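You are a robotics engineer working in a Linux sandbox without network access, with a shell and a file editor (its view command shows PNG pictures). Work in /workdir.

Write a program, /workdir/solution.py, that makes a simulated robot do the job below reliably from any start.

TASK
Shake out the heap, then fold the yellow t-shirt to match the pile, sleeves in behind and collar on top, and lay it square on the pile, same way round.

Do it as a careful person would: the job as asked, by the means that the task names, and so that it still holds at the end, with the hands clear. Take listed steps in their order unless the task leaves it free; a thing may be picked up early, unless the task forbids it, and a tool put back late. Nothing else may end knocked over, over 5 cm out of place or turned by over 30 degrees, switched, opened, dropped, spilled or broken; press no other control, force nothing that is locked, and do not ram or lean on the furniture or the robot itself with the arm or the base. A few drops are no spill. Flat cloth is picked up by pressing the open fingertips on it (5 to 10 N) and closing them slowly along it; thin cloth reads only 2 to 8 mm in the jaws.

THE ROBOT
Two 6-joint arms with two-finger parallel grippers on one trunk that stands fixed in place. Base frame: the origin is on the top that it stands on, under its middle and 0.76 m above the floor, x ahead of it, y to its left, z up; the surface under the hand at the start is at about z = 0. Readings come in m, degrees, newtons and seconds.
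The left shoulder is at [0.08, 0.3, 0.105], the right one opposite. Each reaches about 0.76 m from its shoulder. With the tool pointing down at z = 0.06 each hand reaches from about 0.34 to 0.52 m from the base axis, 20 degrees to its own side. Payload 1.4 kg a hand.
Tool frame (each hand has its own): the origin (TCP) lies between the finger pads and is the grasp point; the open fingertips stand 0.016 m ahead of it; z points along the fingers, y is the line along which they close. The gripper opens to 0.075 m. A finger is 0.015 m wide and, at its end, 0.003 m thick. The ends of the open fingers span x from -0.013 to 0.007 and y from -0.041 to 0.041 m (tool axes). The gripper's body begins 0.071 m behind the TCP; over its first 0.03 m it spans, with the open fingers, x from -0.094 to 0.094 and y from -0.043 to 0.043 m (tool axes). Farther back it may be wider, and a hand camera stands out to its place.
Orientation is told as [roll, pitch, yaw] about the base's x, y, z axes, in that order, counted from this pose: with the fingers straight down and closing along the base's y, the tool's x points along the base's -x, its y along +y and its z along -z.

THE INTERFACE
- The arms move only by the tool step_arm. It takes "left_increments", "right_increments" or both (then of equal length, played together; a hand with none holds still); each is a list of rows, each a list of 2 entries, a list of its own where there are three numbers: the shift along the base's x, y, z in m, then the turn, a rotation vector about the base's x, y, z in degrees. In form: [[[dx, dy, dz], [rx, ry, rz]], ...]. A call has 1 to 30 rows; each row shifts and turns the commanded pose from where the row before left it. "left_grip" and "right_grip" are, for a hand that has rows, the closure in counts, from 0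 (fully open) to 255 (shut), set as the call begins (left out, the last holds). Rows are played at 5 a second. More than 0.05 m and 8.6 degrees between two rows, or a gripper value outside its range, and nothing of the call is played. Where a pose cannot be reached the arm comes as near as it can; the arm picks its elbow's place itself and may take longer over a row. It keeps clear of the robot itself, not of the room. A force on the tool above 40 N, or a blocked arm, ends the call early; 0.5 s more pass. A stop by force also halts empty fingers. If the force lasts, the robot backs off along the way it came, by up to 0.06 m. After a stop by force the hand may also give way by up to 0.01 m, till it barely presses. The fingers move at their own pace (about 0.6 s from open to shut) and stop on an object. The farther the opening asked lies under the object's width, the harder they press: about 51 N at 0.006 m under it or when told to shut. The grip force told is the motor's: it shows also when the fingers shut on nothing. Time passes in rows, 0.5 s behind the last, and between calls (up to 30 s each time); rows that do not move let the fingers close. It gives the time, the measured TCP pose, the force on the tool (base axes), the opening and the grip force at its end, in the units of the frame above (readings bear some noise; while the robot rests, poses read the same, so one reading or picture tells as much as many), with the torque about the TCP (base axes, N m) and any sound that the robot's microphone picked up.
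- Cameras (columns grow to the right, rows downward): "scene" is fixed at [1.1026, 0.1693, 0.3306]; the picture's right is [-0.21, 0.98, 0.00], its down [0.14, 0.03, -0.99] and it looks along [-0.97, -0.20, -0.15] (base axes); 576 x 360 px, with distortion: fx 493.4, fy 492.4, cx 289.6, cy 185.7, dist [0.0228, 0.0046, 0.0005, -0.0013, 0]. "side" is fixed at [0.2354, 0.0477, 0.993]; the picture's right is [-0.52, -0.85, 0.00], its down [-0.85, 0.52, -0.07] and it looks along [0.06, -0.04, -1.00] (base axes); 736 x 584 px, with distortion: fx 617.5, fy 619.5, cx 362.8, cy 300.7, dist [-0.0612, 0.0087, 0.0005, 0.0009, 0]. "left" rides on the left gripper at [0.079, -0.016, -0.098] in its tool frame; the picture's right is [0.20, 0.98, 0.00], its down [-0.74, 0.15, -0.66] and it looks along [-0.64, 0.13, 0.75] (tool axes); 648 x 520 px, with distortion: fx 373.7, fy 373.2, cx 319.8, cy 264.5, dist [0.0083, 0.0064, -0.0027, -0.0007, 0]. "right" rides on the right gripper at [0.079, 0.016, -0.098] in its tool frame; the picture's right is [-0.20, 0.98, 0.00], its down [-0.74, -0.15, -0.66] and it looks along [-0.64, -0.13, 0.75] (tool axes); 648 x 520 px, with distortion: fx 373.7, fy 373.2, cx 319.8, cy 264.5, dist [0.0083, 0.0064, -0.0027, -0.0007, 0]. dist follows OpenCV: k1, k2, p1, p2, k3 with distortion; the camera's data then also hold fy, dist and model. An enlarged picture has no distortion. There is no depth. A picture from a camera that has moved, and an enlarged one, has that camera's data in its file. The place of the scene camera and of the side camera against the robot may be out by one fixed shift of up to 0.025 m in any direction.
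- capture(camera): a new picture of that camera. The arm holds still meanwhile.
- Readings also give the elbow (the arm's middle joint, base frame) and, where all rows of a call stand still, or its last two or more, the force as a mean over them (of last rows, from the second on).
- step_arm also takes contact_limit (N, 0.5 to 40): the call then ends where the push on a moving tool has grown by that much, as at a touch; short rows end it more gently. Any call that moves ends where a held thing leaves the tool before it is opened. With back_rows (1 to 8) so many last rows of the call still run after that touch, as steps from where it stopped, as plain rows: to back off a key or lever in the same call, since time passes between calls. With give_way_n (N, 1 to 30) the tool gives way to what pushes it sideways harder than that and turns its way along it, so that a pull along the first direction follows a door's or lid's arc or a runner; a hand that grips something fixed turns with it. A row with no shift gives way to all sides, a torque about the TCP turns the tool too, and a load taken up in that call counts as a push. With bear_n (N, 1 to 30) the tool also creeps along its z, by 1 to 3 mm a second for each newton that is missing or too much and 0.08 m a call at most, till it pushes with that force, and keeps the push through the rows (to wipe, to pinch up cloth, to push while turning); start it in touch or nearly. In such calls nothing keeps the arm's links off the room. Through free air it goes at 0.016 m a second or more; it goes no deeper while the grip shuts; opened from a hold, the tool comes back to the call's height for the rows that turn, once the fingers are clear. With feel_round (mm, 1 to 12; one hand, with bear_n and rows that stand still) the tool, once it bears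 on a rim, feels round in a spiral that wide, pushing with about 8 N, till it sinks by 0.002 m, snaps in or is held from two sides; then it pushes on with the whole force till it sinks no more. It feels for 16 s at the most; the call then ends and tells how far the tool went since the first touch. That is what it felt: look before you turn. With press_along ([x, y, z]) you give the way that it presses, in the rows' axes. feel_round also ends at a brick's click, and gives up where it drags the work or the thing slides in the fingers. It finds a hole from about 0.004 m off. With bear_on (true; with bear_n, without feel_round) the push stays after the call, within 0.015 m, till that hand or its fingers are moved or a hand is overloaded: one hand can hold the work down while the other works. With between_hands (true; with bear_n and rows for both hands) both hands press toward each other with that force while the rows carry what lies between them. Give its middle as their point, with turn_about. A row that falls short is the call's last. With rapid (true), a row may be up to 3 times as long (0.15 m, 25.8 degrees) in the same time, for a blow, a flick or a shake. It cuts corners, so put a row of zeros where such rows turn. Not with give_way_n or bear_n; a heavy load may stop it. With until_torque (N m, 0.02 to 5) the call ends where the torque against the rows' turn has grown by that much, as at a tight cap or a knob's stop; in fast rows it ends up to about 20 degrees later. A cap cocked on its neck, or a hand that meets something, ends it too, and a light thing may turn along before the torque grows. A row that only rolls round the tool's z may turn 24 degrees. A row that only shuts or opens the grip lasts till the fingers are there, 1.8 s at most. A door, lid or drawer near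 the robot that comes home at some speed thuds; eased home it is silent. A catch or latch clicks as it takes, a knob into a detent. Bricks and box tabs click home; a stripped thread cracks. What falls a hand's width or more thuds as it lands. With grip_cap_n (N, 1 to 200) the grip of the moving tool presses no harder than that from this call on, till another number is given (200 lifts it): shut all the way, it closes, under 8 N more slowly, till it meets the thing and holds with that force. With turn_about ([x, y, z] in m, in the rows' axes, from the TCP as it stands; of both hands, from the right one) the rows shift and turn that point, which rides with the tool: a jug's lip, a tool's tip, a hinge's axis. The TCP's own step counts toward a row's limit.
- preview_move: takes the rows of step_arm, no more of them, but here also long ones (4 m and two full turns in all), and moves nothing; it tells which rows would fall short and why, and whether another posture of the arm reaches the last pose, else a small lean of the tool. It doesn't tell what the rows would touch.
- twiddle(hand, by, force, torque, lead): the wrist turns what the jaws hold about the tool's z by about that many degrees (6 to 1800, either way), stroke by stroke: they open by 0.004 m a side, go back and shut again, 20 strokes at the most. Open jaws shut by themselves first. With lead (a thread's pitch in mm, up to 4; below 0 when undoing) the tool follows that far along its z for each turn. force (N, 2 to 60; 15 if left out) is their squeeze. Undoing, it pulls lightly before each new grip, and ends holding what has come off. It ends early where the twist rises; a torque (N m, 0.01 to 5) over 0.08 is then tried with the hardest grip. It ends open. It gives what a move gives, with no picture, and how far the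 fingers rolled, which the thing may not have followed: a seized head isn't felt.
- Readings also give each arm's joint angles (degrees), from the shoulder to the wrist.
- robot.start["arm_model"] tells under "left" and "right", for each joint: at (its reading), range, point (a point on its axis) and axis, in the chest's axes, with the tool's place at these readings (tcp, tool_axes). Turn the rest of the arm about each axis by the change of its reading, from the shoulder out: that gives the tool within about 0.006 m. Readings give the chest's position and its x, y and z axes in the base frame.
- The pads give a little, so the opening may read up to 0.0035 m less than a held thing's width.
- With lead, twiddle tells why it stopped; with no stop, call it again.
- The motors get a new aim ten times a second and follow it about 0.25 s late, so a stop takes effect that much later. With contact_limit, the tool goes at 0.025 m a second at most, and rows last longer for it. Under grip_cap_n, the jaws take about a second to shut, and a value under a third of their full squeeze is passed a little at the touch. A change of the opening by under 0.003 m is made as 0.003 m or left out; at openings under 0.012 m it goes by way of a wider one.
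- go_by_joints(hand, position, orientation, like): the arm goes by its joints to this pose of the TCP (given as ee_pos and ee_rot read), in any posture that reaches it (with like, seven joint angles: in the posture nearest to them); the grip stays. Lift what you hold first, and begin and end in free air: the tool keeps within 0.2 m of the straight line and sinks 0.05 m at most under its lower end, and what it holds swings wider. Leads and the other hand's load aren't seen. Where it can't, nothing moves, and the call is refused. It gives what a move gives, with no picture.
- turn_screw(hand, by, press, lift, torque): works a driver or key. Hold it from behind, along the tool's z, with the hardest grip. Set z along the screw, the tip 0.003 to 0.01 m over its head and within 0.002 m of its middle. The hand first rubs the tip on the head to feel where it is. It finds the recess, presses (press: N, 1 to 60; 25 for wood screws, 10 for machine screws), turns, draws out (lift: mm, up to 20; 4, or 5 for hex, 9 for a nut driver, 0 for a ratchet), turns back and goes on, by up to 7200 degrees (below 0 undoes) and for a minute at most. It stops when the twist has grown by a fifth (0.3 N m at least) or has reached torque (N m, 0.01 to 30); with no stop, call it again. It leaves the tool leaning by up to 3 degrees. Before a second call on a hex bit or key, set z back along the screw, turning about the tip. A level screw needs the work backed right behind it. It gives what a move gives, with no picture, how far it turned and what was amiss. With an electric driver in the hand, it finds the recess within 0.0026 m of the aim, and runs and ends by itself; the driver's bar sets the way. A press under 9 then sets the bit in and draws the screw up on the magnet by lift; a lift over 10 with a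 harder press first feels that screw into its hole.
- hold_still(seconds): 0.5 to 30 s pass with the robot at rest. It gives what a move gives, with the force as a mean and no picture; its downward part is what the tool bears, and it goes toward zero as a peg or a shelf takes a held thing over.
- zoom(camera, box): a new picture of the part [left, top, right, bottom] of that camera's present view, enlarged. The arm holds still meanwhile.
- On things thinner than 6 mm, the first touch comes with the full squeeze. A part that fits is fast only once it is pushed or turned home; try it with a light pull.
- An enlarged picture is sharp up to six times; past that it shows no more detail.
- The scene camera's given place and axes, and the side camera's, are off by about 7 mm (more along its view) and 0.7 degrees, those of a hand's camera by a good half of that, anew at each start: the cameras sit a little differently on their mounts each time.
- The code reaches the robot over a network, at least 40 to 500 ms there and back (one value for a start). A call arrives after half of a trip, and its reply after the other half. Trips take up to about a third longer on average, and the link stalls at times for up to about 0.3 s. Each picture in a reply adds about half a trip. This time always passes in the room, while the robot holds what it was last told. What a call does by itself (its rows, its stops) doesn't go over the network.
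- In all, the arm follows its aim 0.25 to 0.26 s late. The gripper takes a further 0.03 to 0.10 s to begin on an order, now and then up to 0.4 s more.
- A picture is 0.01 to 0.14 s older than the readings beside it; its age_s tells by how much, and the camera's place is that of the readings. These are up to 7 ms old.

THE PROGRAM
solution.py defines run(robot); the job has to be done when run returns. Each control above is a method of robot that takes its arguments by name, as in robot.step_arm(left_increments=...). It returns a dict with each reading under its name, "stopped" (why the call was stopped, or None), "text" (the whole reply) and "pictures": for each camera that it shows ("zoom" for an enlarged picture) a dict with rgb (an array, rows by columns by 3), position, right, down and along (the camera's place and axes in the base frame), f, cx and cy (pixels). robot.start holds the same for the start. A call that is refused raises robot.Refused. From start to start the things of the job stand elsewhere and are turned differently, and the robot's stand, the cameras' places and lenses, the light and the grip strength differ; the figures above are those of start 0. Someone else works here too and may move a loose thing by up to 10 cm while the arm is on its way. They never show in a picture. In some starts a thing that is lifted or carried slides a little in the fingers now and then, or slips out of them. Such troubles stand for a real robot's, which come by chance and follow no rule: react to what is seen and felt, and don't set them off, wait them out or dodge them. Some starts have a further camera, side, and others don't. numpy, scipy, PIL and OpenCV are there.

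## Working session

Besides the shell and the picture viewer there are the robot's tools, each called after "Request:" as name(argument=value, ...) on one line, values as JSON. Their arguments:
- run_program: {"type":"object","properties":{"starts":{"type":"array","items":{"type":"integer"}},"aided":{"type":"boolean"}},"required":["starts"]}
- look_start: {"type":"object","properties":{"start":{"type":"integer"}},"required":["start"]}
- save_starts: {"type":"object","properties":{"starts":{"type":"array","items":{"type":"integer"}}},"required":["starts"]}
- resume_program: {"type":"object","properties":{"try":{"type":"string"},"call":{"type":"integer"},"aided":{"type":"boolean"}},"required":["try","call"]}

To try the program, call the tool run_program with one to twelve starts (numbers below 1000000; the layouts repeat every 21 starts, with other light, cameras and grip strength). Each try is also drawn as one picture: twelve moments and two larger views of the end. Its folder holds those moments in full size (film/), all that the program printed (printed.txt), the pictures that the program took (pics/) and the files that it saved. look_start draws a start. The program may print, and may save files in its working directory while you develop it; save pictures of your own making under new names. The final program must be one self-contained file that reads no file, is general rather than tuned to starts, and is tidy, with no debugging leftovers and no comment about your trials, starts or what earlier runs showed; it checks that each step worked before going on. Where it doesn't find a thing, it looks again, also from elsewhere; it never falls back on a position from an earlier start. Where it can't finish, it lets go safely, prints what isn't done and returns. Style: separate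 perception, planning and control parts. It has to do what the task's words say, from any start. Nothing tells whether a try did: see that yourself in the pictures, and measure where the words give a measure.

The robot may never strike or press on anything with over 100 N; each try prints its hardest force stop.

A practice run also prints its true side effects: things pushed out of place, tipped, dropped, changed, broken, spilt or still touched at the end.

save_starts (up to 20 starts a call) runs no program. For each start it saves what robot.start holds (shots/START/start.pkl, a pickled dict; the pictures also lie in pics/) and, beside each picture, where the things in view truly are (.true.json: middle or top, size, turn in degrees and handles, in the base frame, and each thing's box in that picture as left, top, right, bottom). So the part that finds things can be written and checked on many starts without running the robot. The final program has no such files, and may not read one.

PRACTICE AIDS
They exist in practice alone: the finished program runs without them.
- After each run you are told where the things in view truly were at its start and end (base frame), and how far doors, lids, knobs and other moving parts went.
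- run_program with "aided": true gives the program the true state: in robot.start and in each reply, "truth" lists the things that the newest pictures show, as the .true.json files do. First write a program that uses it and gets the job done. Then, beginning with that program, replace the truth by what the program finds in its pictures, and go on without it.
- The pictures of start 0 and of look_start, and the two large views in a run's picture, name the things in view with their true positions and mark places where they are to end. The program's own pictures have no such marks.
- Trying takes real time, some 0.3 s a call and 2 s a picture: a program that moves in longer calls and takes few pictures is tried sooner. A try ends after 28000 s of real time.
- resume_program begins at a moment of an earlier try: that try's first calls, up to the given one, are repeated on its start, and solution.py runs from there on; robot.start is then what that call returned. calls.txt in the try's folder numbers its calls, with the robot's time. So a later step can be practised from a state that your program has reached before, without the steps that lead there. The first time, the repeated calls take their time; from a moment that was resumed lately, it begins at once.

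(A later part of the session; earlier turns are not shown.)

```bash
cd /workdir/dev; cat src/c_planning.py
```

```text
# ======================================================================================
# Planning
# ======================================================================================
# A waypoint is (x, y, z, heading, tilt, roll) of the fingertips. A leg is one hand's waypoints from
# its grip to where it lets go; a path is a leg in small steps, with two more before it and after it.

# One pinch with one or both hands and what follows it. aloft: what is done at the paths' top;
# rides: the paths belong to the cloth, and go along if it is found a little off; z: where its edges end;
# thick: the least that the fingers should then hold.
Move = namedtuple("Move", "paths opening aloft rides z thick", defaults=[0])
GO_ON, REST, SHAKE, AIM = range(4)

GRIP, RELEASE = 2, -3                       # where a path takes the cloth and where it lets go
HOVER, ARM_GAP, FEASIBLE = 0.05, 0.03, 9
LAY_X, FAR_REACH = 0.15, 0.757
SHOULDER_RUN = 0.08
ASLANT, SPLAY = 40, 30
TWO_LAYERS = 0.003

# Halving: where the hands take the shirt, and their way down as (u, z, lean).
WAIST, WAIST_HALF, WAIST_BITE = 0.224, 0.112, 0.034
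HALVING = ((-0.06, 0.24, 5), (-0.04, 0.205, 10), (0.06, 0.16, 15), (0.15, 0.08, 20), (0.195, 0.035, 25), (0.212, 0.014, 25))

# Wrapping: where the hands take the halved shirt and leave it, and their way down as
# (distance across the pile from where they leave it, height over the pile, lean).
FLANK_U, FLANK_HALF, FLANK_LINE, FLANK_END, FLANK_BITE = 0.1225, 0.07, 0.087, 0.061, 0.06
WRAPPING = ((-0.05, 0.335, 30), (0.0, 0.27, 30), (0.06, 0.205, 30), (0.16, 0.165, 30), (0.16, 0.135, 30),
            (0.12, 0.095, 30), (0.05, 0.052, 35), (0, 0.028, 35))
AIM_GAIN, AIM_LIMITS = 0.7, np.array([(0.035, 0.025), (0.03, 0.06), (0.03, 0.06)])

# How two hands take an edge of the open shirt. inset: from the given places, toward each other;
# margin: how far within the edge the outer fingertip stands; turn: the heading against the way into
# the cloth; slack: how much nearer the hands then come.
Hold = namedtuple("Hold", "inset opening margin turn slack")
BY_TOP, BY_HEM = Hold(0, 0.04, 0.01, 0, 0.01), Hold(0.018, 0.044, -0.008, 80, -0.004)

COLLAR_FIRST = BODY_FILLING[::3] * (1, 1.2)   # the room that the open shirt needs, from its near edge
HEM_FIRST = (SHIRT_LENGTH, 0) - COLLAR_FIRST


def way(xy, z, heading, tilt=0.0, roll=0.0):
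    return vec(xy[0], xy[1], z, heading, tilt, roll)


def waypoint_of(xy, z, turn, heading):
    """The waypoint of a tool that is turned so from straight down, with its heading counted near this one."""
    yaw, pitch, roll = Rotation.from_matrix(turn).as_euler("ZYX", degrees=True)
    return way(xy, z, heading + wrap(yaw - heading), -pitch, roll)


def pointing(xy, z, toward, lean, heading):
    """The waypoint of a tool with this heading that is then leant toward a direction."""
    return waypoint_of(xy, z, about(2, toward) @ about(1, -lean) @ about(2, heading - toward), heading)


def pose_of(waypoint):
    return Pose(waypoint[:3], attitude(*waypoint[3:]))


def raised(waypoint, by):
    return waypoint + vec(0, 0, by, 0, 0, 0)


def backed(hand, waypoint, up):
    """The waypoint raised, and moved away from the arm's foot if it is close to it."""
    out = max(up - HOVER, 0) * np.clip((0.26 - norm(waypoint[:2] - BASE[hand])) / 0.1, 0, 1)
    return waypoint + way(out * unit(bearing(hand, waypoint)), up, 0)


def withdrawn(hand, waypoint, up):
    """The waypoint raised, and drawn back out of the cloth the way that the fingers lean."""
    return backed(hand, waypoint - way(0.03 * pose_of(waypoint).rot[:2, 2], 0, 0), up)


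def heading_for(hand, place, heading):
    """The same heading, counted so that the wrist reaches it without passing its stop."""
    return bearing(hand, place) + wrap(heading - bearing(hand, place))


def level_grip(hand, place, heading, slack, z=0.0, wished_tilt=0.0):
    """The waypoint that sets both fingertips on a place with about this heading, and its cost."""
    turn, tilt = np.meshgrid(np.arange(-slack, slack + 1, 5), np.arange(-40, 41, 2))
    heading = heading_for(hand, place, heading) + turn
    rot = attitude(heading, tilt)
    cost = (np.abs(tilt - wished_tilt) + 1.2 * np.abs(turn) + 0.1 * np.abs(heading - bearing(hand, place))
            + 25 * sum(strain(hand, at(place, z + up), rot) for up in (0, 0.03)))
    best = np.unravel_index(cost.argmin(), cost.shape)
    return way(place, z, heading[best], tilt[best]), cost[best]


def paced(legs, step):
    """The hands' legs, filled in so that no step is longer than this or turns by much."""
    legs = np.array(list(legs.values()))
    paths = [legs[:, 0]]
    for start, end in zip(legs.swapaxes(0, 1), legs.swapaxes(0, 1)[1:]):
        count = math.ceil(max(norm((end - start)[:, :3]).max() / step, norm((end - start)[:, 3:]).max() / 8, 0.1))
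        paths += list(np.linspace(start, end, count + 1)[1:])
    return np.stack(paths, 1)


def trouble(hands, paths, room):
    """For each moment of the hands' paths, how badly the arms are strained, or in each other's or the pile's way."""
    total, arms = 0, []
    for hand, path in zip(hands, paths):
        tip, rot = path[..., :3], attitude(*np.moveaxis(path[..., 3:], -1, 0))
        arms.append(balls(hand, tip, rot))
        stretched = np.interp(tip[..., 2], (0.02, 0.08), (44, 28)) - joints_for(hand, tip, rot)[0][..., 2]
        gripper, radii = arms[-1][..., -len(ARM_BALLS[-1]):, :], BALL_RADII[-len(ARM_BALLS[-1]):]
        on_pile = np.minimum(0.015 - sample(room.pile, gripper[..., :2]), PILE_TOP - gripper[..., 2]) + radii
        total = (total + strain(hand, tip, rot) ** 2 + np.maximum(stretched / 2, 0) ** 2
                 + (np.maximum(200 * on_pile, 0) ** 2).sum(-1))
    if len(arms) == 2:
        gaps = norm(arms[0][..., None, :] - arms[1][..., None, :, :]) - BALL_RADII[:, None] - BALL_RADII
        total = total + (np.maximum(300 * (ARM_GAP - gaps), 0) ** 2
                         + np.maximum(60 * (2 * ARM_GAP - gaps), 0) ** 2).sum((-1, -2))
    return total


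def suited(legs, step, room, slack=8):
    """Paths along the legs, with the tools turned and leant as little as keeps them out of trouble, and
    what that costs. The fingertips stay level at the grip, and turn there by about the slack at most."""
    wished = np.array([[backed(hand, path[0], 0.13), backed(hand, path[0], HOVER), *path,
                        withdrawn(hand, path[-1], 0.04), withdrawn(hand, path[-1], 0.11)]
                       for hand, path in zip(legs, paced(legs, step))])
    hands, count = wished.shape[:2]
    weights = np.tile((0.03, 0.02, 0.02), (count, 1))
    weights[GRIP] = 1.5 / slack, 0.03, 2
    probes = np.vstack([np.zeros(3 * hands), 0.05 * np.eye(3 * hands)]).reshape(-1, hands, 1, 3).swapaxes(0, 1)

    def changed(turns):
        return np.concatenate([np.zeros_like(turns), turns], -1)

    def cost(x):
        turns = x.reshape(hands, count, 3)
        troubles = trouble(legs, wished[:, None] + changed(turns[:, None] + probes), room)
        slope = (troubles[1:] - troubles[0]).reshape(hands, 3, count).swapaxes(1, 2) / 0.05
        bend = np.diff(turns, axis=1)
        return (troubles[0].sum() + ((weights * turns) ** 2).sum() + 0.02 * (bend ** 2).sum(),
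                (slope + 2 * weights ** 2 * turns - 0.04 * np.diff(bend, axis=1, prepend=0, append=0)).ravel())

    size = hands * count * 3
    best = optimize.minimize(cost, np.zeros(size), jac=True, method="L-BFGS-B", bounds=[(-80, 80)] * size,
                             options={"maxiter": 80, "ftol": 1e-4})
    paths = wished + changed(best.x.reshape(hands, count, 3))
    return dict(zip(legs, paths)), best.fun / count + math.sqrt(trouble(legs, paths, room).max())


def best_paths(options, step, room, slack=8):
    """The paths for the best of some (cost, legs), or None if the arms can follow none of them."""
    best = (math.inf, None)
    for cost, legs in sorted(options, key=lambda option: option[0]):
        if cost + 2.5 < best[0]:
            paths, effort = suited(legs, step, room, slack)
            if effort < FEASIBLE and cost + effort < best[0]:
                best = (cost + effort, paths)
    return best[1]


def standing_by(hand, path):
    """A pose in which an idle hand keeps clear of the other arm on its path."""
    other = balls(OTHER_HAND[hand], path[:, :3], attitude(*path[:, 3:].T))
    poses = [links(hand, LOOK_JOINTS[hand] + (SIDE[hand] * out, 0, -up, 0, 0, 0))[-1] for out, up in ((0, 0), (10, 35))]
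    return max(poses, key=lambda pose: min(clearance(balls(hand, *pose), other).min(), 0.08))


def viewpoint(hand, target, distance):
    """A pose from which the hand's camera looks as steeply as it can at a point, between the fingers."""
    heading, spin, slant = (g.ravel() for g in np.meshgrid(np.arange(0, 360, 10), np.arange(-180, 180, 15),
                                                           np.arange(0, 51, 5)))
    rots = about(2, heading) @ about(1, -slant) @ about(2, spin) @ attitude(0, -CAMERA_SLANT)
    sight = rots @ about(1, -CAMERA_SLANT) @ vec(0, 0, 1)
    tips = target - distance * sight - rots @ CAMERA
    q = joints_for(hand, tips, rots)[0]
    cost = (slant + 25 * strain(hand, tips, rots, 0.11) + 0.05 * np.abs(q - LOOK_JOINTS[hand]).sum(1)
            + 1000 * np.maximum(0.11 - tips[:, 2], 0))
    return Pose(tips[cost.argmin()], rots[cost.argmin()]), cost.min()


def awkward(hand, places):
    """How badly a hand gets at places on the table: too near its foot or the post, or too far."""
    reach = norm(places - BASE[hand])
    return ((np.maximum(0.2 - reach, 0) / 0.02) ** 2 + (np.maximum(reach - 0.56, 0) / 0.06) ** 2
            + (np.maximum(0.18 - norm(places - POST), 0) / 0.02) ** 2)


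def roomiest(room, footprint, wished, handled):
    """The frame near the wished one in which a footprint lies best on the free table, with the
    places that the hands must get at (hand, u, t) clear of the pile and well in reach."""
    best = (math.inf, wished)
    shifts = np.stack(np.meshgrid(np.arange(-0.06, 0.061, 0.01), np.arange(-0.16, 0.161, 0.01)), -1).reshape(-1, 2)
    for turn in range(-30, 31, 3):
        frame = Frame(wished.origin, wished.angle + turn)
        cost = 10 * room.hazard(frame.world(footprint) + shifts[:, None]).mean(1)
        cost += (turn / 45) ** 2 + ((shifts / (0.08, 0.2)) ** 2).sum(1)
        for hand, *place in handled:
            places = frame.world(place) + shifts
            cost += awkward(hand, places) + room.cramped(places)
        if cost.min() < best[0]:
            best = (cost.min(), Frame(frame.origin + shifts[cost.argmin()], frame.angle))
    return best[1]


def bite(scene, place, heading, opening, room=None, margin=0.01):
    """The place nearest to this one where both open fingertips stand on the cloth by the margin, and
    on the room's free table if that is given."""
    places = place + (np.moveaxis(np.indices((61, 61)), 0, -1).reshape(-1, 2) - 30) * CELL
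    depth = np.minimum(*(sample(scene.depth, places + side * opening / 2 * unit(heading + 90)) for side in (1, -1)))
    cost = norm(places - place) + 5 * np.maximum(margin - depth, 0)
    return places[(cost + (~room.free(places) if room else 0)).argmin()]


def plan_draw(scene, room, favoured):
    """Lifts the shirt by a corner and draws it out across the table, which bares its shoulders."""
    strip = filling([(0, -0.06), (0.1, -0.08), (0.47, -0.08), (0.47, 0.09), (0.1, 0.09), (0, 0.03)], 0.02)
    lay = roomiest(room, strip, Frame((0.32, -0.235), 90), [("right", 0, 0), ("right", 0.1, 0.06), ("left", 0.37, 0.06)])
    middle, top, near, end = lay.world([(0.3, 0), (0.46, 0), (0.05, 0), (0, 0)])
    options = []
    for corner in corners_of(scene):
        along, across = sorted(corner.edges, key=lambda e: abs(wrap(e - angle_of(scene.centre - corner.place))))
        place = corner.place + 0.015 * unit(along) + 0.022 * unit(across)
        if not (room.ground(place) or room.free(place[None])[0]):
            continue
        for hand, turn in (("right", 0), ("left", 180)):
            grip, cost = level_grip(hand, place, along + turn, 40, room.ground(place))
            heading = heading_for(hand, end, lay.angle + turn)
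            leg = [grip, raised(grip, 0.025), way((place + middle) / 2, 0.3, (grip[3] + heading) / 2)]
            leg += [pointing(xy, highest(hand, xy, z), bearing(hand, xy), 84, heading) for xy, z in ((middle, 0.55), (top, 0.5))]
            leg += [way(near, 0.07, heading), way(end, 0.015, heading)]
            merit = corner.merit + (place - scene.centre) @ favoured - cost / 150 - 0.2 * (hand == "left")
            options.append((-10 * merit, {hand: leg}))
    paths = best_paths(options, 0.049, room, 20)
    return paths and Move(paths, 0.04, GO_ON, False, CLOTH_Z)


def shoulder_edges(scene, collar):
    """A place on each shoulder's edge: left and right, looking into the cloth."""
    return np.array([border_place(scene, collar.frame.world((0, side * 0.05)), side * collar.frame.axes[1], SHOULDER_RUN)
                     for side in (1, -1)])


def flank_edges(scene, collar):
    """For each side of a shirt that lies at full length, its shoulder's end and its hem's corner."""
    border = collar.frame.local(scene.border)
    return [scene.border[[norm(border - (0.05, side * 0.16)).argmin(), (border @ (1, side)).argmax()]] for side in (1, -1)]


def end_edges(scene, room):
    """Places near the two ends of the shirt's near edge, where its sleeves lie once it is drawn out."""
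    border = scene.border[room.free(scene.border)]
    return [border_place(scene, border[(border @ (-0.7, side)).argmax()], vec(-0.5, -side), 0.035) for side in (1, -1)]


def edge_grips(scene, room, edges, hold, least):
    """The two hands' grips at places of the shirt's edge, the left hand's and the right one's, and half
    the distance at which they then hold it. None if they cannot get at them or that is under the least."""
    across = angle_of(edges[0] - edges[1]) - 90
    grips = {}
    for hand, edge in zip(HANDS, edges):
        edge = edge + hold.inset * unit(across - SIDE[hand] * 90)
        heading = level_grip(hand, edge, across - SIDE[hand] * hold.turn, 60)[0][3]
        grips[hand] = level_grip(hand, bite(scene, edge, heading, hold.opening, room, hold.margin), heading, 10)[0]
    half = (norm(grips["left"][:2] - grips["right"][:2]) - hold.slack) / 2
    if half < least or abs(wrap(across)) > 125 or not room.free([grip[:2] for grip in grips.values()]).all():
        return None
    return grips, half


def below_collar(half):
    """How far below the collar's tips hands hold the top edge, at this distance from its middle."""
    return 0.014 + np.interp(half, *np.array(TOP_EDGE + SLEEVE[1:3]).T[::-1])


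def station(lay, half, choose, radius):
    """Where along a frame the least, the mean or the most of the hands' reaches, as chosen, is the radius."""
    return min(np.arange(0.1, 0.65, 0.005), key=lambda u: abs(
        choose([norm(lay.world((u, SIDE[hand] * half)) - BASE[hand]) for hand in HANDS]) - radius))


def plan_shake(scene, room, edges, hold):
    """Lifts the shirt by two places of its top edge or its hem, shakes it out and draws it onto the
    table toward the robot. None if the hands cannot get at the places."""
    found = edge_grips(scene, room, edges, hold, 0.098)
    if found is None:
        return None
    grips, half = found
    if hold == BY_HEM:
        depth, footprint, later, last_leans = 0.012, HEM_FIRST, (0.4, 0.085), (15, 15)
    else:
        depth, footprint, later, last_leans = below_collar(half), COLLAR_FIRST, (0.42, 0.13), (6, -15)
    handled = [(hand, u, SIDE[hand] * t) for hand in HANDS for u, t in ((depth, half), (WAIST, 0.1), later)]
    lay = roomiest(room, footprint, Frame((LAY_X, 0), 0), handled)
    hanging = SHIRT_LENGTH - depth + 0.025
    aloft = station(lay, half, min, 0.37)
    far = station(lay, half, max, SHOULDER[0] + math.sqrt((FULL_REACH - 0.015) ** 2 - (hanging - SHOULDER[1]) ** 2))
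    stations = ((aloft - 0.03, 0.25, 35), (aloft, 0.5, 84), (far, hanging, 84), (depth + 0.13, 0.13, last_leans[0]),
                (depth + 0.025, 0.065, last_leans[1]), (depth, 0.014, last_leans[1]))
    legs = {hand: [grip, raised(grip, 0.025)]
            + [pointing(lay.world((u, SIDE[hand] * half)), z, lay.angle, lean, lay.angle - SIDE[hand] * hold.turn)
               for u, z, lean in stations] for hand, grip in grips.items()}
    paths = best_paths([(0, legs)], 0.047, room, 20)
    return paths and Move(paths, hold.opening, SHAKE, False, CLOTH_Z)


def reaching(hand, place, z, heading, lean):
    """The waypoint of a tool with this heading that leans as wished (a vector on the table, in
    degrees), and besides away from the arm's foot by as much as the arm needs to get there."""
    leans = lean + np.arange(0, 130, 4)[:, None] * unit(bearing(hand, place))
    toward, amount = np.degrees(np.arctan2(leans[:, 1], leans[:, 0])), np.minimum(norm(leans), 84)
    q = joints_for(hand, at(place, z), about(2, toward) @ about(1, -amount) @ attitude(heading - toward))[0]
    best = (np.minimum(q[:, 2], 42) + np.minimum(80 - np.abs(q[:, 3]), 0) - 0.01 * np.arange(len(leans))).argmax()
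    return pointing(place, z, toward[best], amount[best], heading)


def between(start, end):
    """Frames from one to another, both included, that turn by little from each to the next."""
    twist = wrap(end.angle - start.angle)
    return [Frame(start.origin + share * (end.origin - start.origin), start.angle + share * twist)
            for share in np.linspace(0, 1, 2 + int(abs(twist) / 30))]


def within_reach(places, z, back):
    """The shift that keeps both hands' places at a height from being too near their arms' feet or too
    far. Low down they only give way in the direction back, and rise so as to draw the cloth no less far."""
    nearest = np.interp(z, (0.25, 0.32, 0.38), (0.17, 0.21, 0.225))
    farthest = SHOULDER[0] + math.sqrt(FAR_REACH ** 2 - (z - SHOULDER[1]) ** 2)
    shift = np.zeros(2)
    for hand in 4 * HANDS * int(z > 0.12):
        reach = norm(places[hand] + shift - BASE[hand])
        outward = unit(bearing(hand, places[hand] + shift))
        shift += (np.clip(reach, nearest, farthest) - reach) * outward if z > 0.25 else (
            back * max(reach - farthest, 0) * max(-outward @ back, 0))
    return at(shift, norm(shift) * np.interp(z, (0.17, 0.2, 0.25, 0.3), (0, 0.5, 0.5, 0)))


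def plan_pair(room, source, half, stations):
    """Paths that take the cloth at two places abreast of a frame, so far from its middle line, and bring
    that frame through stations: (frame, height, the fingers' lean toward its back). None if the arms cannot."""
    if not room.free(source.world([(0, half), (0, -half)])).all():
        return None
    splay = SPLAY * (0.13 - half) / 0.085

    def leg(hand, side, turn):
        def places(frame):
            return {hand: frame.world((0, side * half)), OTHER_HAND[hand]: frame.world((0, -side * half))}

        heading = heading_for(hand, places(source)[hand], source.angle + turn)
        onward = []
        for frame, z, lean in stations:
            tip = at(places(frame)[hand], z) + within_reach(places(frame), z, frame.axes[0])
            onward.append(reaching(hand, tip[:2], tip[2], heading + wrap(frame.angle - source.angle),
                                   vec(-lean, -side * splay) @ frame.axes))
        grip = level_grip(hand, places(source)[hand], heading, 15, 0, np.clip(onward[0][4], -30, 30))[0]
        return np.array([grip, raised(grip, 0.025)] + onward)

    options = []
    for side in (1, -1):
        for legs in itertools.product(*([leg(hand, side * SIDE[hand], turn) for turn in (90, -90)] for hand in HANDS)):
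            options.append((np.sqrt(trouble(HANDS, np.array(legs), room)).mean(), dict(zip(HANDS, legs))))
    options.sort(key=lambda option: option[0])
    return best_paths([(0, legs) for rough, legs in options[:3] if rough < min(options[0][0] + 30, 60)], 0.035, room, 12)


def plan_halve(room, laid, goal):
    """Takes the open shirt at two places across its middle, lifts it till both halves hang, and draws it
    down onto the table, ends first, so that it lies at the goal with its lower half behind."""
    source = laid.frame.ahead(WAIST)
    stations = [(source.ahead(-0.05), 0.11, 0)]
    stations += [(frame, HALVING[0][1], 5) for frame in between(source.ahead(-0.15), goal.ahead(HALVING[0][0]))]
    stations += [(goal.ahead(u), z, lean) for u, z, lean in HALVING[1:]]
    halves = np.arange(min(WAIST_HALF, laid.waist - 0.022), 0.06, -0.005)
    half = next((t for t in halves if room.free(source.world([(0, t), (0, -t)])).all()), 0.06)
    paths = plan_pair(room, source, half, stations)
    return paths and Move(paths, WAIST_BITE, REST, True, HALVED_Z)


def flank(frame, side, t):
    """The frame on a halved shirt's side fold, so far from its middle line, that looks outward."""
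    return Frame(frame.world((FLANK_U, side * t)), frame.angle + side * 90)


def near_side(pile):
    """The side of the pile that faces the robot."""
    return min((1, -1), key=lambda side: norm(flank(pile, side, 0.1).origin))


def plan_wrap(room, halved, pile):
    """Takes the halved shirt on the line of one side's fold and lifts it till it hangs. Lays the other
    side on the pile, the body back over that, and the held side behind the body as it comes down."""
    source, goal = flank(halved.frame, near_side(pile), FLANK_LINE), flank(pile, near_side(pile), FLANK_END)
    stations = [(source.ahead(-0.05), 0.11, 0), (source.ahead(-0.12), 0.26, 10)]
    stations += [(frame, PILE_TOP + WRAPPING[0][1], WRAPPING[0][2])
                 for frame in between(source.ahead(-0.14), goal.ahead(-WRAPPING[0][0]))]
    stations += [(goal.ahead(-d), PILE_TOP + z, lean) for d, z, lean in WRAPPING[1:]]
    paths = plan_pair(room, source, FLANK_HALF, stations)
    return paths and Move(paths, FLANK_BITE, AIM, False, PILE_TOP + FOLDED_Z, TWO_LAYERS)


def halves_of(*edges):
    """The mean of what is seen in each half of some edges. The other half's stands in for a hidden one."""
    seen = [half[np.isfinite(half)] for half in np.split(np.array(edges), 2, axis=1)]
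    return vec(*(half.mean() if len(half) > 2 else np.concatenate(seen + [[0]]).mean() for half in seen))


def corrected(aim, overhangs):
    """The aim for laying the shirt once more, after it came down with these overhangs. An aim is three
    shifts (along the pile, toward the near side): of the whole way down, and of its upper part alone
    for the hand at the collar's end and for the one at the crease."""
    far_ahead, near_ahead = halves_of(overhangs.crease, overhangs.crease, -overhangs.collar)
    whole = vec(-near_ahead, -overhangs.neck)
    across = 2 * (halves_of(overhangs.far) - whole[1])
    across = across.mean() + np.clip(across - across.mean(), -0.012, 0.012)
    change = np.vstack([whole, np.c_[[2 * (near_ahead - far_ahead)] * 2, across]])
    return np.clip(aim + AIM_GAIN * change, -AIM_LIMITS, AIM_LIMITS)


def aimed(paths, room, pile, aim):
    """The hands' way down onto the pile, shifted by as much of an aim as the arms allow."""
    axes, planned = pile.axes * [[1], [near_side(pile)]], np.array(list(paths.values()))
    shifts = np.zeros_like(planned)
    for path, shift in zip(planned, shifts):
        upper = np.interp(path[:, 2] - PILE_TOP, (0.06, 0.13), (0, 1))[:, None]
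        shift[:, :2] = (aim[0] + upper * aim[2 if pile.local(path[-1, :2])[0] > FLANK_U else 1]) @ axes
    for i, tips in enumerate((planned + shifts).swapaxes(0, 1)):
        shifts[:, i, :3] += within_reach(dict(zip(paths, tips[:, :2])), tips[0, 2], axes[1])
    shares = np.linspace(1, 0, 5)
    troubles = trouble(paths, planned[:, None] + shares[:, None, None] * shifts[:, None], room)
    share = ndimage.minimum_filter1d(shares[(troubles < troubles[-1] + 20).argmax(0)], 3)
    return dict(zip(paths, planned + share[:, None] * shifts))


def parted(paths):
    """The hands' paths up to the end of their highest stretch, and from there on."""
    heights = next(iter(paths.values()))[:, 2]
    top = np.flatnonzero(heights > heights.max() - 0.001)[-1]
    return ({hand: path[part] for hand, path in paths.items()} for part in (slice(top + 1), slice(top, None)))


def backward(paths):
    return {hand: path[-2::-1] for hand, path in paths.items()}


def halving_place(room, laid):
    """A frame for the halved shirt on the table, aslant so that the hands get at either side's fold."""
    angle = 180 - ASLANT if abs(wrap(laid.frame.angle)) > 90 else ASLANT
    footprint = filling(mirrored([(0, 0.1), (0.05, 0.2), (FOLDED_LENGTH, 0.17)]), 0.02)
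    handled = [(hand, FLANK_U + end * FLANK_HALF, side * FLANK_LINE) for hand in HANDS for side in (1, -1) for end in (1, -1)]
    return roomiest(room, footprint, Frame((0.36, 0), angle).ahead(-0.12), handled)
```

```bash
cd /workdir/dev; cat src/d_control.py src/e_job.py
```

```text
# ======================================================================================
# Control
# ======================================================================================

STILL = [[0, 0, 0], [0, 0, 0]]
LIGHT, FIRM, PINCH_DEPTH, EMPTY = 6, 8, 0.008, 0.0008
STROKE = (0.03, 0, -0.07)


class Unfinished(Exception):
    """The job cannot be carried on."""


class Arms:
    """Moves the two arms and keeps their latest readings."""

    def __init__(self, robot):
        self.robot, self.reading = robot, robot.start

    def pose(self, hand):
        rot = Rotation.from_euler("xyz", self.reading[hand + "_ee_rot"], degrees=True).as_matrix() @ DOWN
        return Pose(np.array(self.reading[hand + "_ee_pos"]) + rot @ TIP, rot)

    def time(self):
        return self.reading["time_s"]

    def opening(self, hand):
        return self.reading[hand + "_grip_width"]

    def holding(self, hands, thick=0):
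        return all(self.opening(hand) > max(thick, EMPTY) for hand in hands)

    def step(self, rows, opening=None, **options):
        """Plays rows for one hand or both; False if something stopped them."""
        if opening is not None:
            options.update({hand + "_grip": round(255 * (1 - opening / 0.075)) for hand in rows})
        for first in range(0, len(next(iter(rows.values()))), 30):
            self.reading = self.robot.step_arm(**{hand + "_increments": rows[hand][first:first + 30]
                                                  for hand in rows}, **options)
            if self.reading["stopped"]:
                return False
        return True

    def play(self, paths, opening=None, rapid=False, pause=0):
        """Goes through poses, one row for each unless the step to it is too long for that."""
        longest, widest = (0.11, 22) if rapid else (0.049, 8.4)
        rows = {hand: [STILL] * pause for hand in paths}
        here = {hand: self.pose(hand) for hand in paths}
        for poses in zip(*paths.values()):
            steps = {}
            for hand, pose in zip(paths, poses):
                steps[hand] = (pose.tip - pose.rot @ TIP - here[hand].tip + here[hand].rot @ TIP,
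                               Rotation.from_matrix(pose.rot @ here[hand].rot.T).as_rotvec(degrees=True))
                here[hand] = pose
            count = max(1, *(math.ceil(max(norm(d) / longest, norm(w) / widest)) for d, w in steps.values()))
            for hand, (d, w) in steps.items():
                rows[hand] += [[(d / count).tolist(), (w / count).tolist()]] * count
        return self.step(rows, opening, **({"rapid": True} if rapid else {}))

    def travel(self, goals, opening=None):
        """Goes briskly through free air to each hand's poses in turn, with the joints turning evenly."""
        paths = {hand: [] for hand in goals}
        here = {hand: self.pose(hand) for hand in goals}
        for poses in zip(*goals.values()):
            ends = {hand: (joints_for(hand, *here[hand])[0], joints_for(hand, *pose)[0])
                    for hand, pose in zip(goals, poses)}
            count = max(math.ceil(max(np.abs(b - a).max() / 15, norm(pose.tip - here[hand].tip) / 0.07))
                        for (hand, (a, b)), pose in zip(ends.items(), poses))
            for (hand, (a, b)), pose in zip(ends.items(), poses):
                lowest = min(here[hand].tip[2], pose.tip[2], 0.13)
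                for q in np.linspace(a, b, count + 1)[1:-1]:
                    tip, rot = links(hand, q)[-1]
                    paths[hand].append(leant(hand, at(tip, max(tip[2], lowest)), rot))
                paths[hand].append(pose)
                here[hand] = pose
        return self.play(paths, opening, rapid=True)

    def park(self):
        """Raises both hands, shut, to where their cameras look down on the table."""
        goals = {hand: [links(hand, LOOK_JOINTS[hand])[-1]] for hand in HANDS}
        for _ in range(2):
            away = {hand: poses for hand, poses in goals.items()
                    if norm(self.pose(hand).tip - poses[0].tip) > 0.03 or self.opening(hand) > 0.005}
            if away:
                self.travel(away, 0.0)

    def arrived(self, poses, within):
        return all(norm(self.pose(hand).tip - pose.tip) < within for hand, pose in poses.items())

    def hover(self, paths, opening):
        """Brings the open fingers over the paths' grips; False if they do not get there."""
        goals = {hand: [leant(hand, *pose_of(w)) for w in path[:GRIP]] for hand, path in paths.items()}
        over = {hand: poses[-1] for hand, poses in goals.items()}
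        for hand in set(HANDS) - set(paths):
            goals[hand] = [standing_by(hand, paths[OTHER_HAND[hand]])] * GRIP
        self.travel(goals, opening)
        if not self.arrived(over, 0.03):
            self.play({hand: [pose] for hand, pose in over.items()})
        return self.arrived(over, 0.03)

    def pinch(self, grips, force):
        """Presses the fingertips on the cloth and closes them along it."""
        near = {hand: pose_of(raised(grip, 0.014)) for hand, grip in grips.items()}
        for _ in range(2):
            self.play({hand: [pose] for hand, pose in near.items()})
            if all(norm((self.pose(hand).tip - pose.tip)[:2]) < 0.005 for hand, pose in near.items()):
                break
        for _ in range(6):
            before = {hand: self.pose(hand).tip[2] for hand in grips}
            self.step({hand: [STILL] * 4 for hand in grips}, bear_n=force, press_along=[0, 0, -1])
            if all(before[hand] - self.pose(hand).tip[2] < 0.005 for hand in grips):
                break
        self.step({hand: [[[0, 0, -PINCH_DEPTH], [0, 0, 0]]] + [STILL] * 3 for hand in grips}, 0.0)

    def carry(self, paths):
        """Carries the cloth through waypoints for as long as either hand has it; False if a hand
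        loses it or does not arrive."""
        paths = {hand: [leant(hand, *pose_of(w)) for w in path] for hand, path in paths.items()}
        for _ in range(3):
            self.play(paths)
            if self.arrived({hand: path[-1] for hand, path in paths.items()}, 0.02):
                return self.holding(paths)
            if not any(self.holding([hand]) for hand in paths):
                break
            gaps = sum(norm([pose.tip for pose in path] - self.pose(hand).tip) for hand, path in paths.items())
            paths = {hand: path[gaps.argmin():] for hand, path in paths.items()}
        return False

    def shake(self, hands):
        stroke = vec(*STROKE)
        rows = [[stroke.tolist(), [0, 0, 0]], STILL, [(-stroke).tolist(), [0, 0, 0]], STILL] * 2
        return self.step({hand: rows for hand in hands}, rapid=True) and self.holding(hands)

    def release(self, ways, bite):
        """Opens the fingers a little and draws them out of the cloth. Each hand's waypoints tell the
        way, as from the first of them."""
        paths = {}
        for hand, out in ways.items():
            start = self.pose(hand)
            paths[hand] = [start] * 3 + [leant(hand, start.tip + w[:3] - out[0, :3], attitude(*w[3:])) for w in out[1:]]
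        self.play(paths, max(0.026, 0.7 * bite))
        for _ in range(2):
            if not self.arrived({hand: path[-1] for hand, path in paths.items()}, 0.04):
                self.play({hand: path[3:] for hand, path in paths.items()})


class Eyes:
    """Takes the pictures and keeps what they have taught about the room and the fixed camera."""

    def __init__(self, robot, arms):
        self.robot, self.arms = robot, arms
        self.fixed = ["side"] if "side" in robot.start["pictures"] else []
        self.shift = np.zeros(2)
        self.shirt_place = vec(0.3, 0)
        self.room = Room()

    def view(self, camera):
        picture = self.robot.capture(camera=camera)["pictures"][camera]
        bodies = []
        for hand in HANDS:
            bodies += finger_bodies(self.arms.pose(hand), self.arms.opening(hand))
            if hand != camera:
                bodies += arm_bodies(hand, self.arms.pose(hand))
        return View(camera, picture, bodies, self.shift if camera == "side" else (0, 0))

    def look(self, z=CLOTH_Z, survey=False):
        """The table as it is now, with the hands out of the way, for cloth at this height."""
        self.arms.park()
        views = [self.view(camera) for camera in self.fixed]
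        scene = Scene(views, self.shirt_place, z)
        if survey or not scene.whole():
            views = views + [self.view(hand) for hand in HANDS]
            if not survey:
                align(views, self.shirt_place, z)
            wider = Scene(views, self.shirt_place, z)
            if z < PILE_TOP:
                self.room.learn(wider)
            scene = scene if scene.whole() else wider
        if scene.shirt is None:
            raise Unfinished("the yellow t-shirt is not to be seen")
        if z > PILE_TOP and not self.room.ground(scene.centre):
            return self.look(z - PILE_TOP)
        if z < PILE_TOP:
            self.room.learn(scene)
        self.shirt_place = scene.centre
        return scene

    def glance(self, z):
        """What the fixed camera shows past the arms as they stand."""
        return Scene([self.view(camera) for camera in self.fixed], self.shirt_place, z)

    def peer(self, target, distance):
        """The table round a point, as a hand's camera sees it from above and from so far."""
        poses = {hand: viewpoint(hand, target, distance) for hand in HANDS}
        hand = min(HANDS, key=lambda hand: poses[hand][1])
        self.arms.travel({hand: [poses[hand][0]]}, 0.075)
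        views = [self.view(hand)]
        self.arms.step({hand: [STILL] * 3}, 0.0)
        views.append(self.view(hand))
        self.arms.park()
        return Scene(views, self.shirt_place)

    def pile_sightings(self, scene):
        """Ever more laborious looks at the pile: from the fixed camera, also with the arms swung out of
        its way, and then from a hand's camera, first from afar and then from close by."""
        views = scene.views[:len(self.fixed)]
        pile = find_pile(Scene(views, self.shirt_place))
        yield pile
        if pile is not None:
            hand = min(HANDS, key=lambda hand: norm(pile.frame.origin - BASE[hand]))
            self.arms.travel({hand: [links(hand, LOOK_JOINTS[hand] * (-0.4, 1, 1, 1, 1, 1))[-1]]})
            yield find_pile(Scene(views + self.glance(CLOTH_Z).views, self.shirt_place))
            self.arms.park()
        for place in [self.room.pile_place()] + [Frame((0.1, 0), angle).world((0.45, 0)) for angle in (40, -40, 0)]:
            pile = None if place is None else find_pile(self.peer(at(place, PILE_TOP), 0.43))
            if pile is not None:
                yield find_pile(self.peer(at(pile.frame.world(FOLDED_MIDDLE), PILE_TOP), 0.24))
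                yield pile

    def find_pile(self, scene):
        """The frame of the pile's top shirt."""
        for pile in self.pile_sightings(scene):
            if pile is not None and pile.sure and pile.seen > 0.6 and pile.misfit < 0.005:
                self.room.learn_pile(pile.frame)
                return pile.frame
        raise Unfinished("the pile is not to be seen")

    def offsets(self, scene, places):
        """Where each hovering hand's camera finds the cloth, from where the scene has it, or None if
        the cloth there does not look as it did. What a wrong height may feign is left out."""
        offsets, misfits = {}, []
        for hand, place in places.items():
            view = self.view(hand)
            offset, misfit = offset_seen(scene, view, place, np.interp(norm(place - BASE[hand]), (0.4, 0.6), (0.002, 0.009)))
            sight = (place - view.position[:2]) / view.position[2]
            feigned = np.clip(offset @ sight / (1 + sight @ sight), -0.012, 0.012) * sight
            offsets[hand] = offset - feigned if misfit < 0.0085 else np.zeros(2)
            misfits.append(misfit if norm(offset) < 0.048 else 1)
        if min(misfits) > 0.007 or max(misfits) > 0.0095:
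            return None
        if scene.views[0].name == "side" and scene.z == CLOTH_Z:
            self.shift = self.shift + 0.4 * np.clip(np.mean(list(offsets.values()), 0), -0.02, 0.02)
        return offsets


# ======================================================================================
# The job
# ======================================================================================

PATIENCE, TIME_LIMIT = 520, 760             # till when a poor fold is done over, and till when anything is
SMOOTH = 0.14
LAY_BARS = (0.55, 0.65, 0.75, 0.85, 0.95, 1.1)   # how square the shirt must lie to be let go, try by try


def facing(places, turned_over):
    """Two places of an edge, left and right as one looks into the cloth, in the order for the left hand
    and the right one: so that the shirt is turned over or not, or as they are nearest if that is None."""
    if turned_over is None:
        turned_over = places[0][1] < places[1][1]
    return places[::-1] if turned_over else places


class Job:
    def __init__(self, robot):
        self.arms = Arms(robot)
        self.eyes = Eyes(robot, self.arms)
        self.room = self.eyes.room
        self.history = ["heap"]
        self.scene = self.halving_goal = self.pile = None
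        self.looked_again = False

    def patient(self):
        return self.arms.time() < PATIENCE

    def take(self, move):
        """Pinches the cloth at the move's grips, as the hands' cameras correct them. Gives the paths on
        which to carry it, or None if it is not in the hands."""
        arms, hands = self.arms, list(move.paths)
        if not arms.hover(move.paths, move.opening):
            return None
        offsets = self.eyes.offsets(self.scene, {hand: path[GRIP, :2] for hand, path in move.paths.items()})
        self.looked_again = offsets is None and not self.looked_again
        if self.looked_again:
            return None
        offsets = offsets or {hand: np.zeros(2) for hand in hands}
        grips = {hand: path[GRIP] + way(offsets[hand], 0, 0) for hand, path in move.paths.items()}
        arms.pinch(grips, LIGHT)
        if not arms.holding(hands, move.thick):
            missed = {hand: grips[hand] + way(0.01 * inward_at(self.scene, move.paths[hand][GRIP, :2]), 0, 0)
                      for hand in hands if not arms.holding([hand], move.thick)}
            arms.play({hand: [pose_of(raised(grip, 0.03))] for hand, grip in missed.items()}, move.opening + 0.01, pause=2)
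            arms.pinch(missed, FIRM)
        if not arms.holding(hands):
            arms.release({hand: path[GRIP::-1] for hand, path in move.paths.items()}, move.opening)
            return None
        sags = {hand: np.clip(arms.pose(hand).tip[2] - grip[2] - 0.006, -0.005, 0.01) for hand, grip in grips.items()}
        return {hand: path[GRIP + 1:RELEASE + 1] + move.rides * way(offsets[hand], sags[hand], 0)
                for hand, path in move.paths.items()}

    def lay_square(self, down):
        """Lays the hanging shirt on the pile, and lifts it and lays it again till it lies square. False
        if it does not, with the hands up again."""
        aim = np.zeros((3, 2))
        for bar in LAY_BARS:
            paths = aimed(down, self.room, self.pile, aim)
            held = self.arms.carry(paths)
            overhangs = find_overhangs(self.eyes.glance(PILE_TOP + FOLDED_Z), self.pile, near_side(self.pile))
            if worst_of(overhangs) < bar and held or bar == LAY_BARS[-1] and not self.patient():
                return True
            if not self.arms.carry(backward(paths)):
                break
            aim = corrected(aim, overhangs)
        return False

    def perform(self, name, move):
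        """Carries out a move and looks at what came of it; False if the cloth was not taken."""
        arms, paths = self.arms, self.take(move)
        if paths is None:
            self.scene = self.eyes.look(self.scene.z)
            return False
        up, down = parted(paths)
        exits, z = {hand: path[RELEASE:] for hand, path in move.paths.items()}, move.z
        if move.aloft == GO_ON:
            arms.carry(paths)
        elif move.aloft != AIM:
            if arms.carry(up) and move.aloft == SHAKE:
                arms.shake(list(paths))
            arms.carry(down)
        elif not (arms.carry(up) and self.lay_square(down)):
            arms.carry(backward(up))
            exits, z = {hand: path[GRIP::-1] for hand, path in move.paths.items()}, HALVED_Z
        arms.release(exits, move.opening)
        self.history.append(name)
        self.eyes.shirt_place = (self.eyes.shirt_place + np.mean([path[0, :2] for path in exits.values()], 0)) / 2
        self.scene = self.eyes.look(z)
        return True

    def spreading_moves(self, collar):
        """The moves that may get the shirt flatter, most promising first, each with its name."""
        scene, room, history = self.scene, self.room, self.history
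        collar_shows = collar.merit > COLLAR_SHOWS and history[-1] != "heap"
        back_up = collar.front < FRONT_SHOWS if collar_shows else None
        edges = find_edges(scene, collar) if scene.area > 0.075 else []
        if history[-1] == "draw":
            yield "ends", plan_shake(scene, room, end_edges(scene, room), BY_TOP)
        if edges and edges[0].merit > HEM_SHOWS and history[-2:] != ["hem"] * 2:
            yield "hem", plan_shake(scene, room, facing(edges[0].ends, back_up), BY_HEM)
            if back_up:
                for side in flank_edges(scene, collar):
                    yield "flank", plan_shake(scene, room, facing(side, None), BY_HEM)
        if collar_shows and "shoulders" not in history[-2:]:
            yield "shoulders", plan_shake(scene, room, facing(shoulder_edges(scene, collar), None), BY_TOP)
        if "edge" not in history[-2:]:
            for edge in edges[:2]:
                yield "edge", plan_shake(scene, room, facing(edge.ends, None), BY_HEM)

    def lies_open(self, collar):
        """The shirt as it lies, if it is shaken out, front up and smooth enough to fold; else None."""
        if self.history[-1] == "heap" or collar.merit < COLLAR_SHOWS or collar.front < FRONT_SHOWS:
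            return None
        laid = find_laid(self.scene, collar)
        smooth = laid.rumpled < SMOOTH + 0.02 * self.history[-5:].count("hem")
        return laid if smooth and laid.whole > 0.94 and laid.length > 0.37 and laid.waist > 0.105 else None

    def moves(self):
        """The moves that may bring the job on from how the shirt lies, best first, each with its name."""
        scene, room, last = self.scene, self.room, self.history[-1]
        if last == "halve":
            halved = find_halved(scene, self.halving_goal.angle)
            if well_halved(halved) or not self.patient():
                self.pile = self.eyes.find_pile(scene)
                yield "wrap", plan_wrap(room, halved, self.pile)
        elif last != "wrap":
            collar = find_collar(scene)
            laid = self.lies_open(collar)
            if laid:
                self.halving_goal = halving_place(room, laid)
                yield "halve", plan_halve(room, laid, self.halving_goal)
            yield from self.spreading_moves(collar)
        yield "draw", plan_draw(scene, room, vec(*{"heap": (0, 0), "draw": (-4, 5)}.get(last, (-4, -5))))

    def done(self):
        """Whether the shirt lies neatly folded and square on the pile."""
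        if self.history[-1] != "wrap" or self.scene.z < PILE_TOP:
            return False
        package = find_package(self.scene, self.pile.angle)
        return untidiness(package) < 1 and off_square(self.scene, package, self.pile) < 1

    def do(self):
        self.scene, misses = self.eyes.look(survey=True), 0
        while not self.done():
            if self.arms.time() > (PATIENCE if self.history[-1] == "wrap" else TIME_LIMIT):
                raise Unfinished("the t-shirt does not lie neatly on the pile")
            moves = (option for option in self.moves() if option[1])
            choice = next(itertools.islice(moves, misses // 2, None), None)
            if choice is None and not misses:
                raise Unfinished("the hands cannot get at the t-shirt")
            misses = 0 if choice is None or self.perform(*choice) else misses + 1


def run(robot):
    job = Job(robot)
    try:
        job.do()
    except Unfinished as reason:
        print("Not done:", reason)
```

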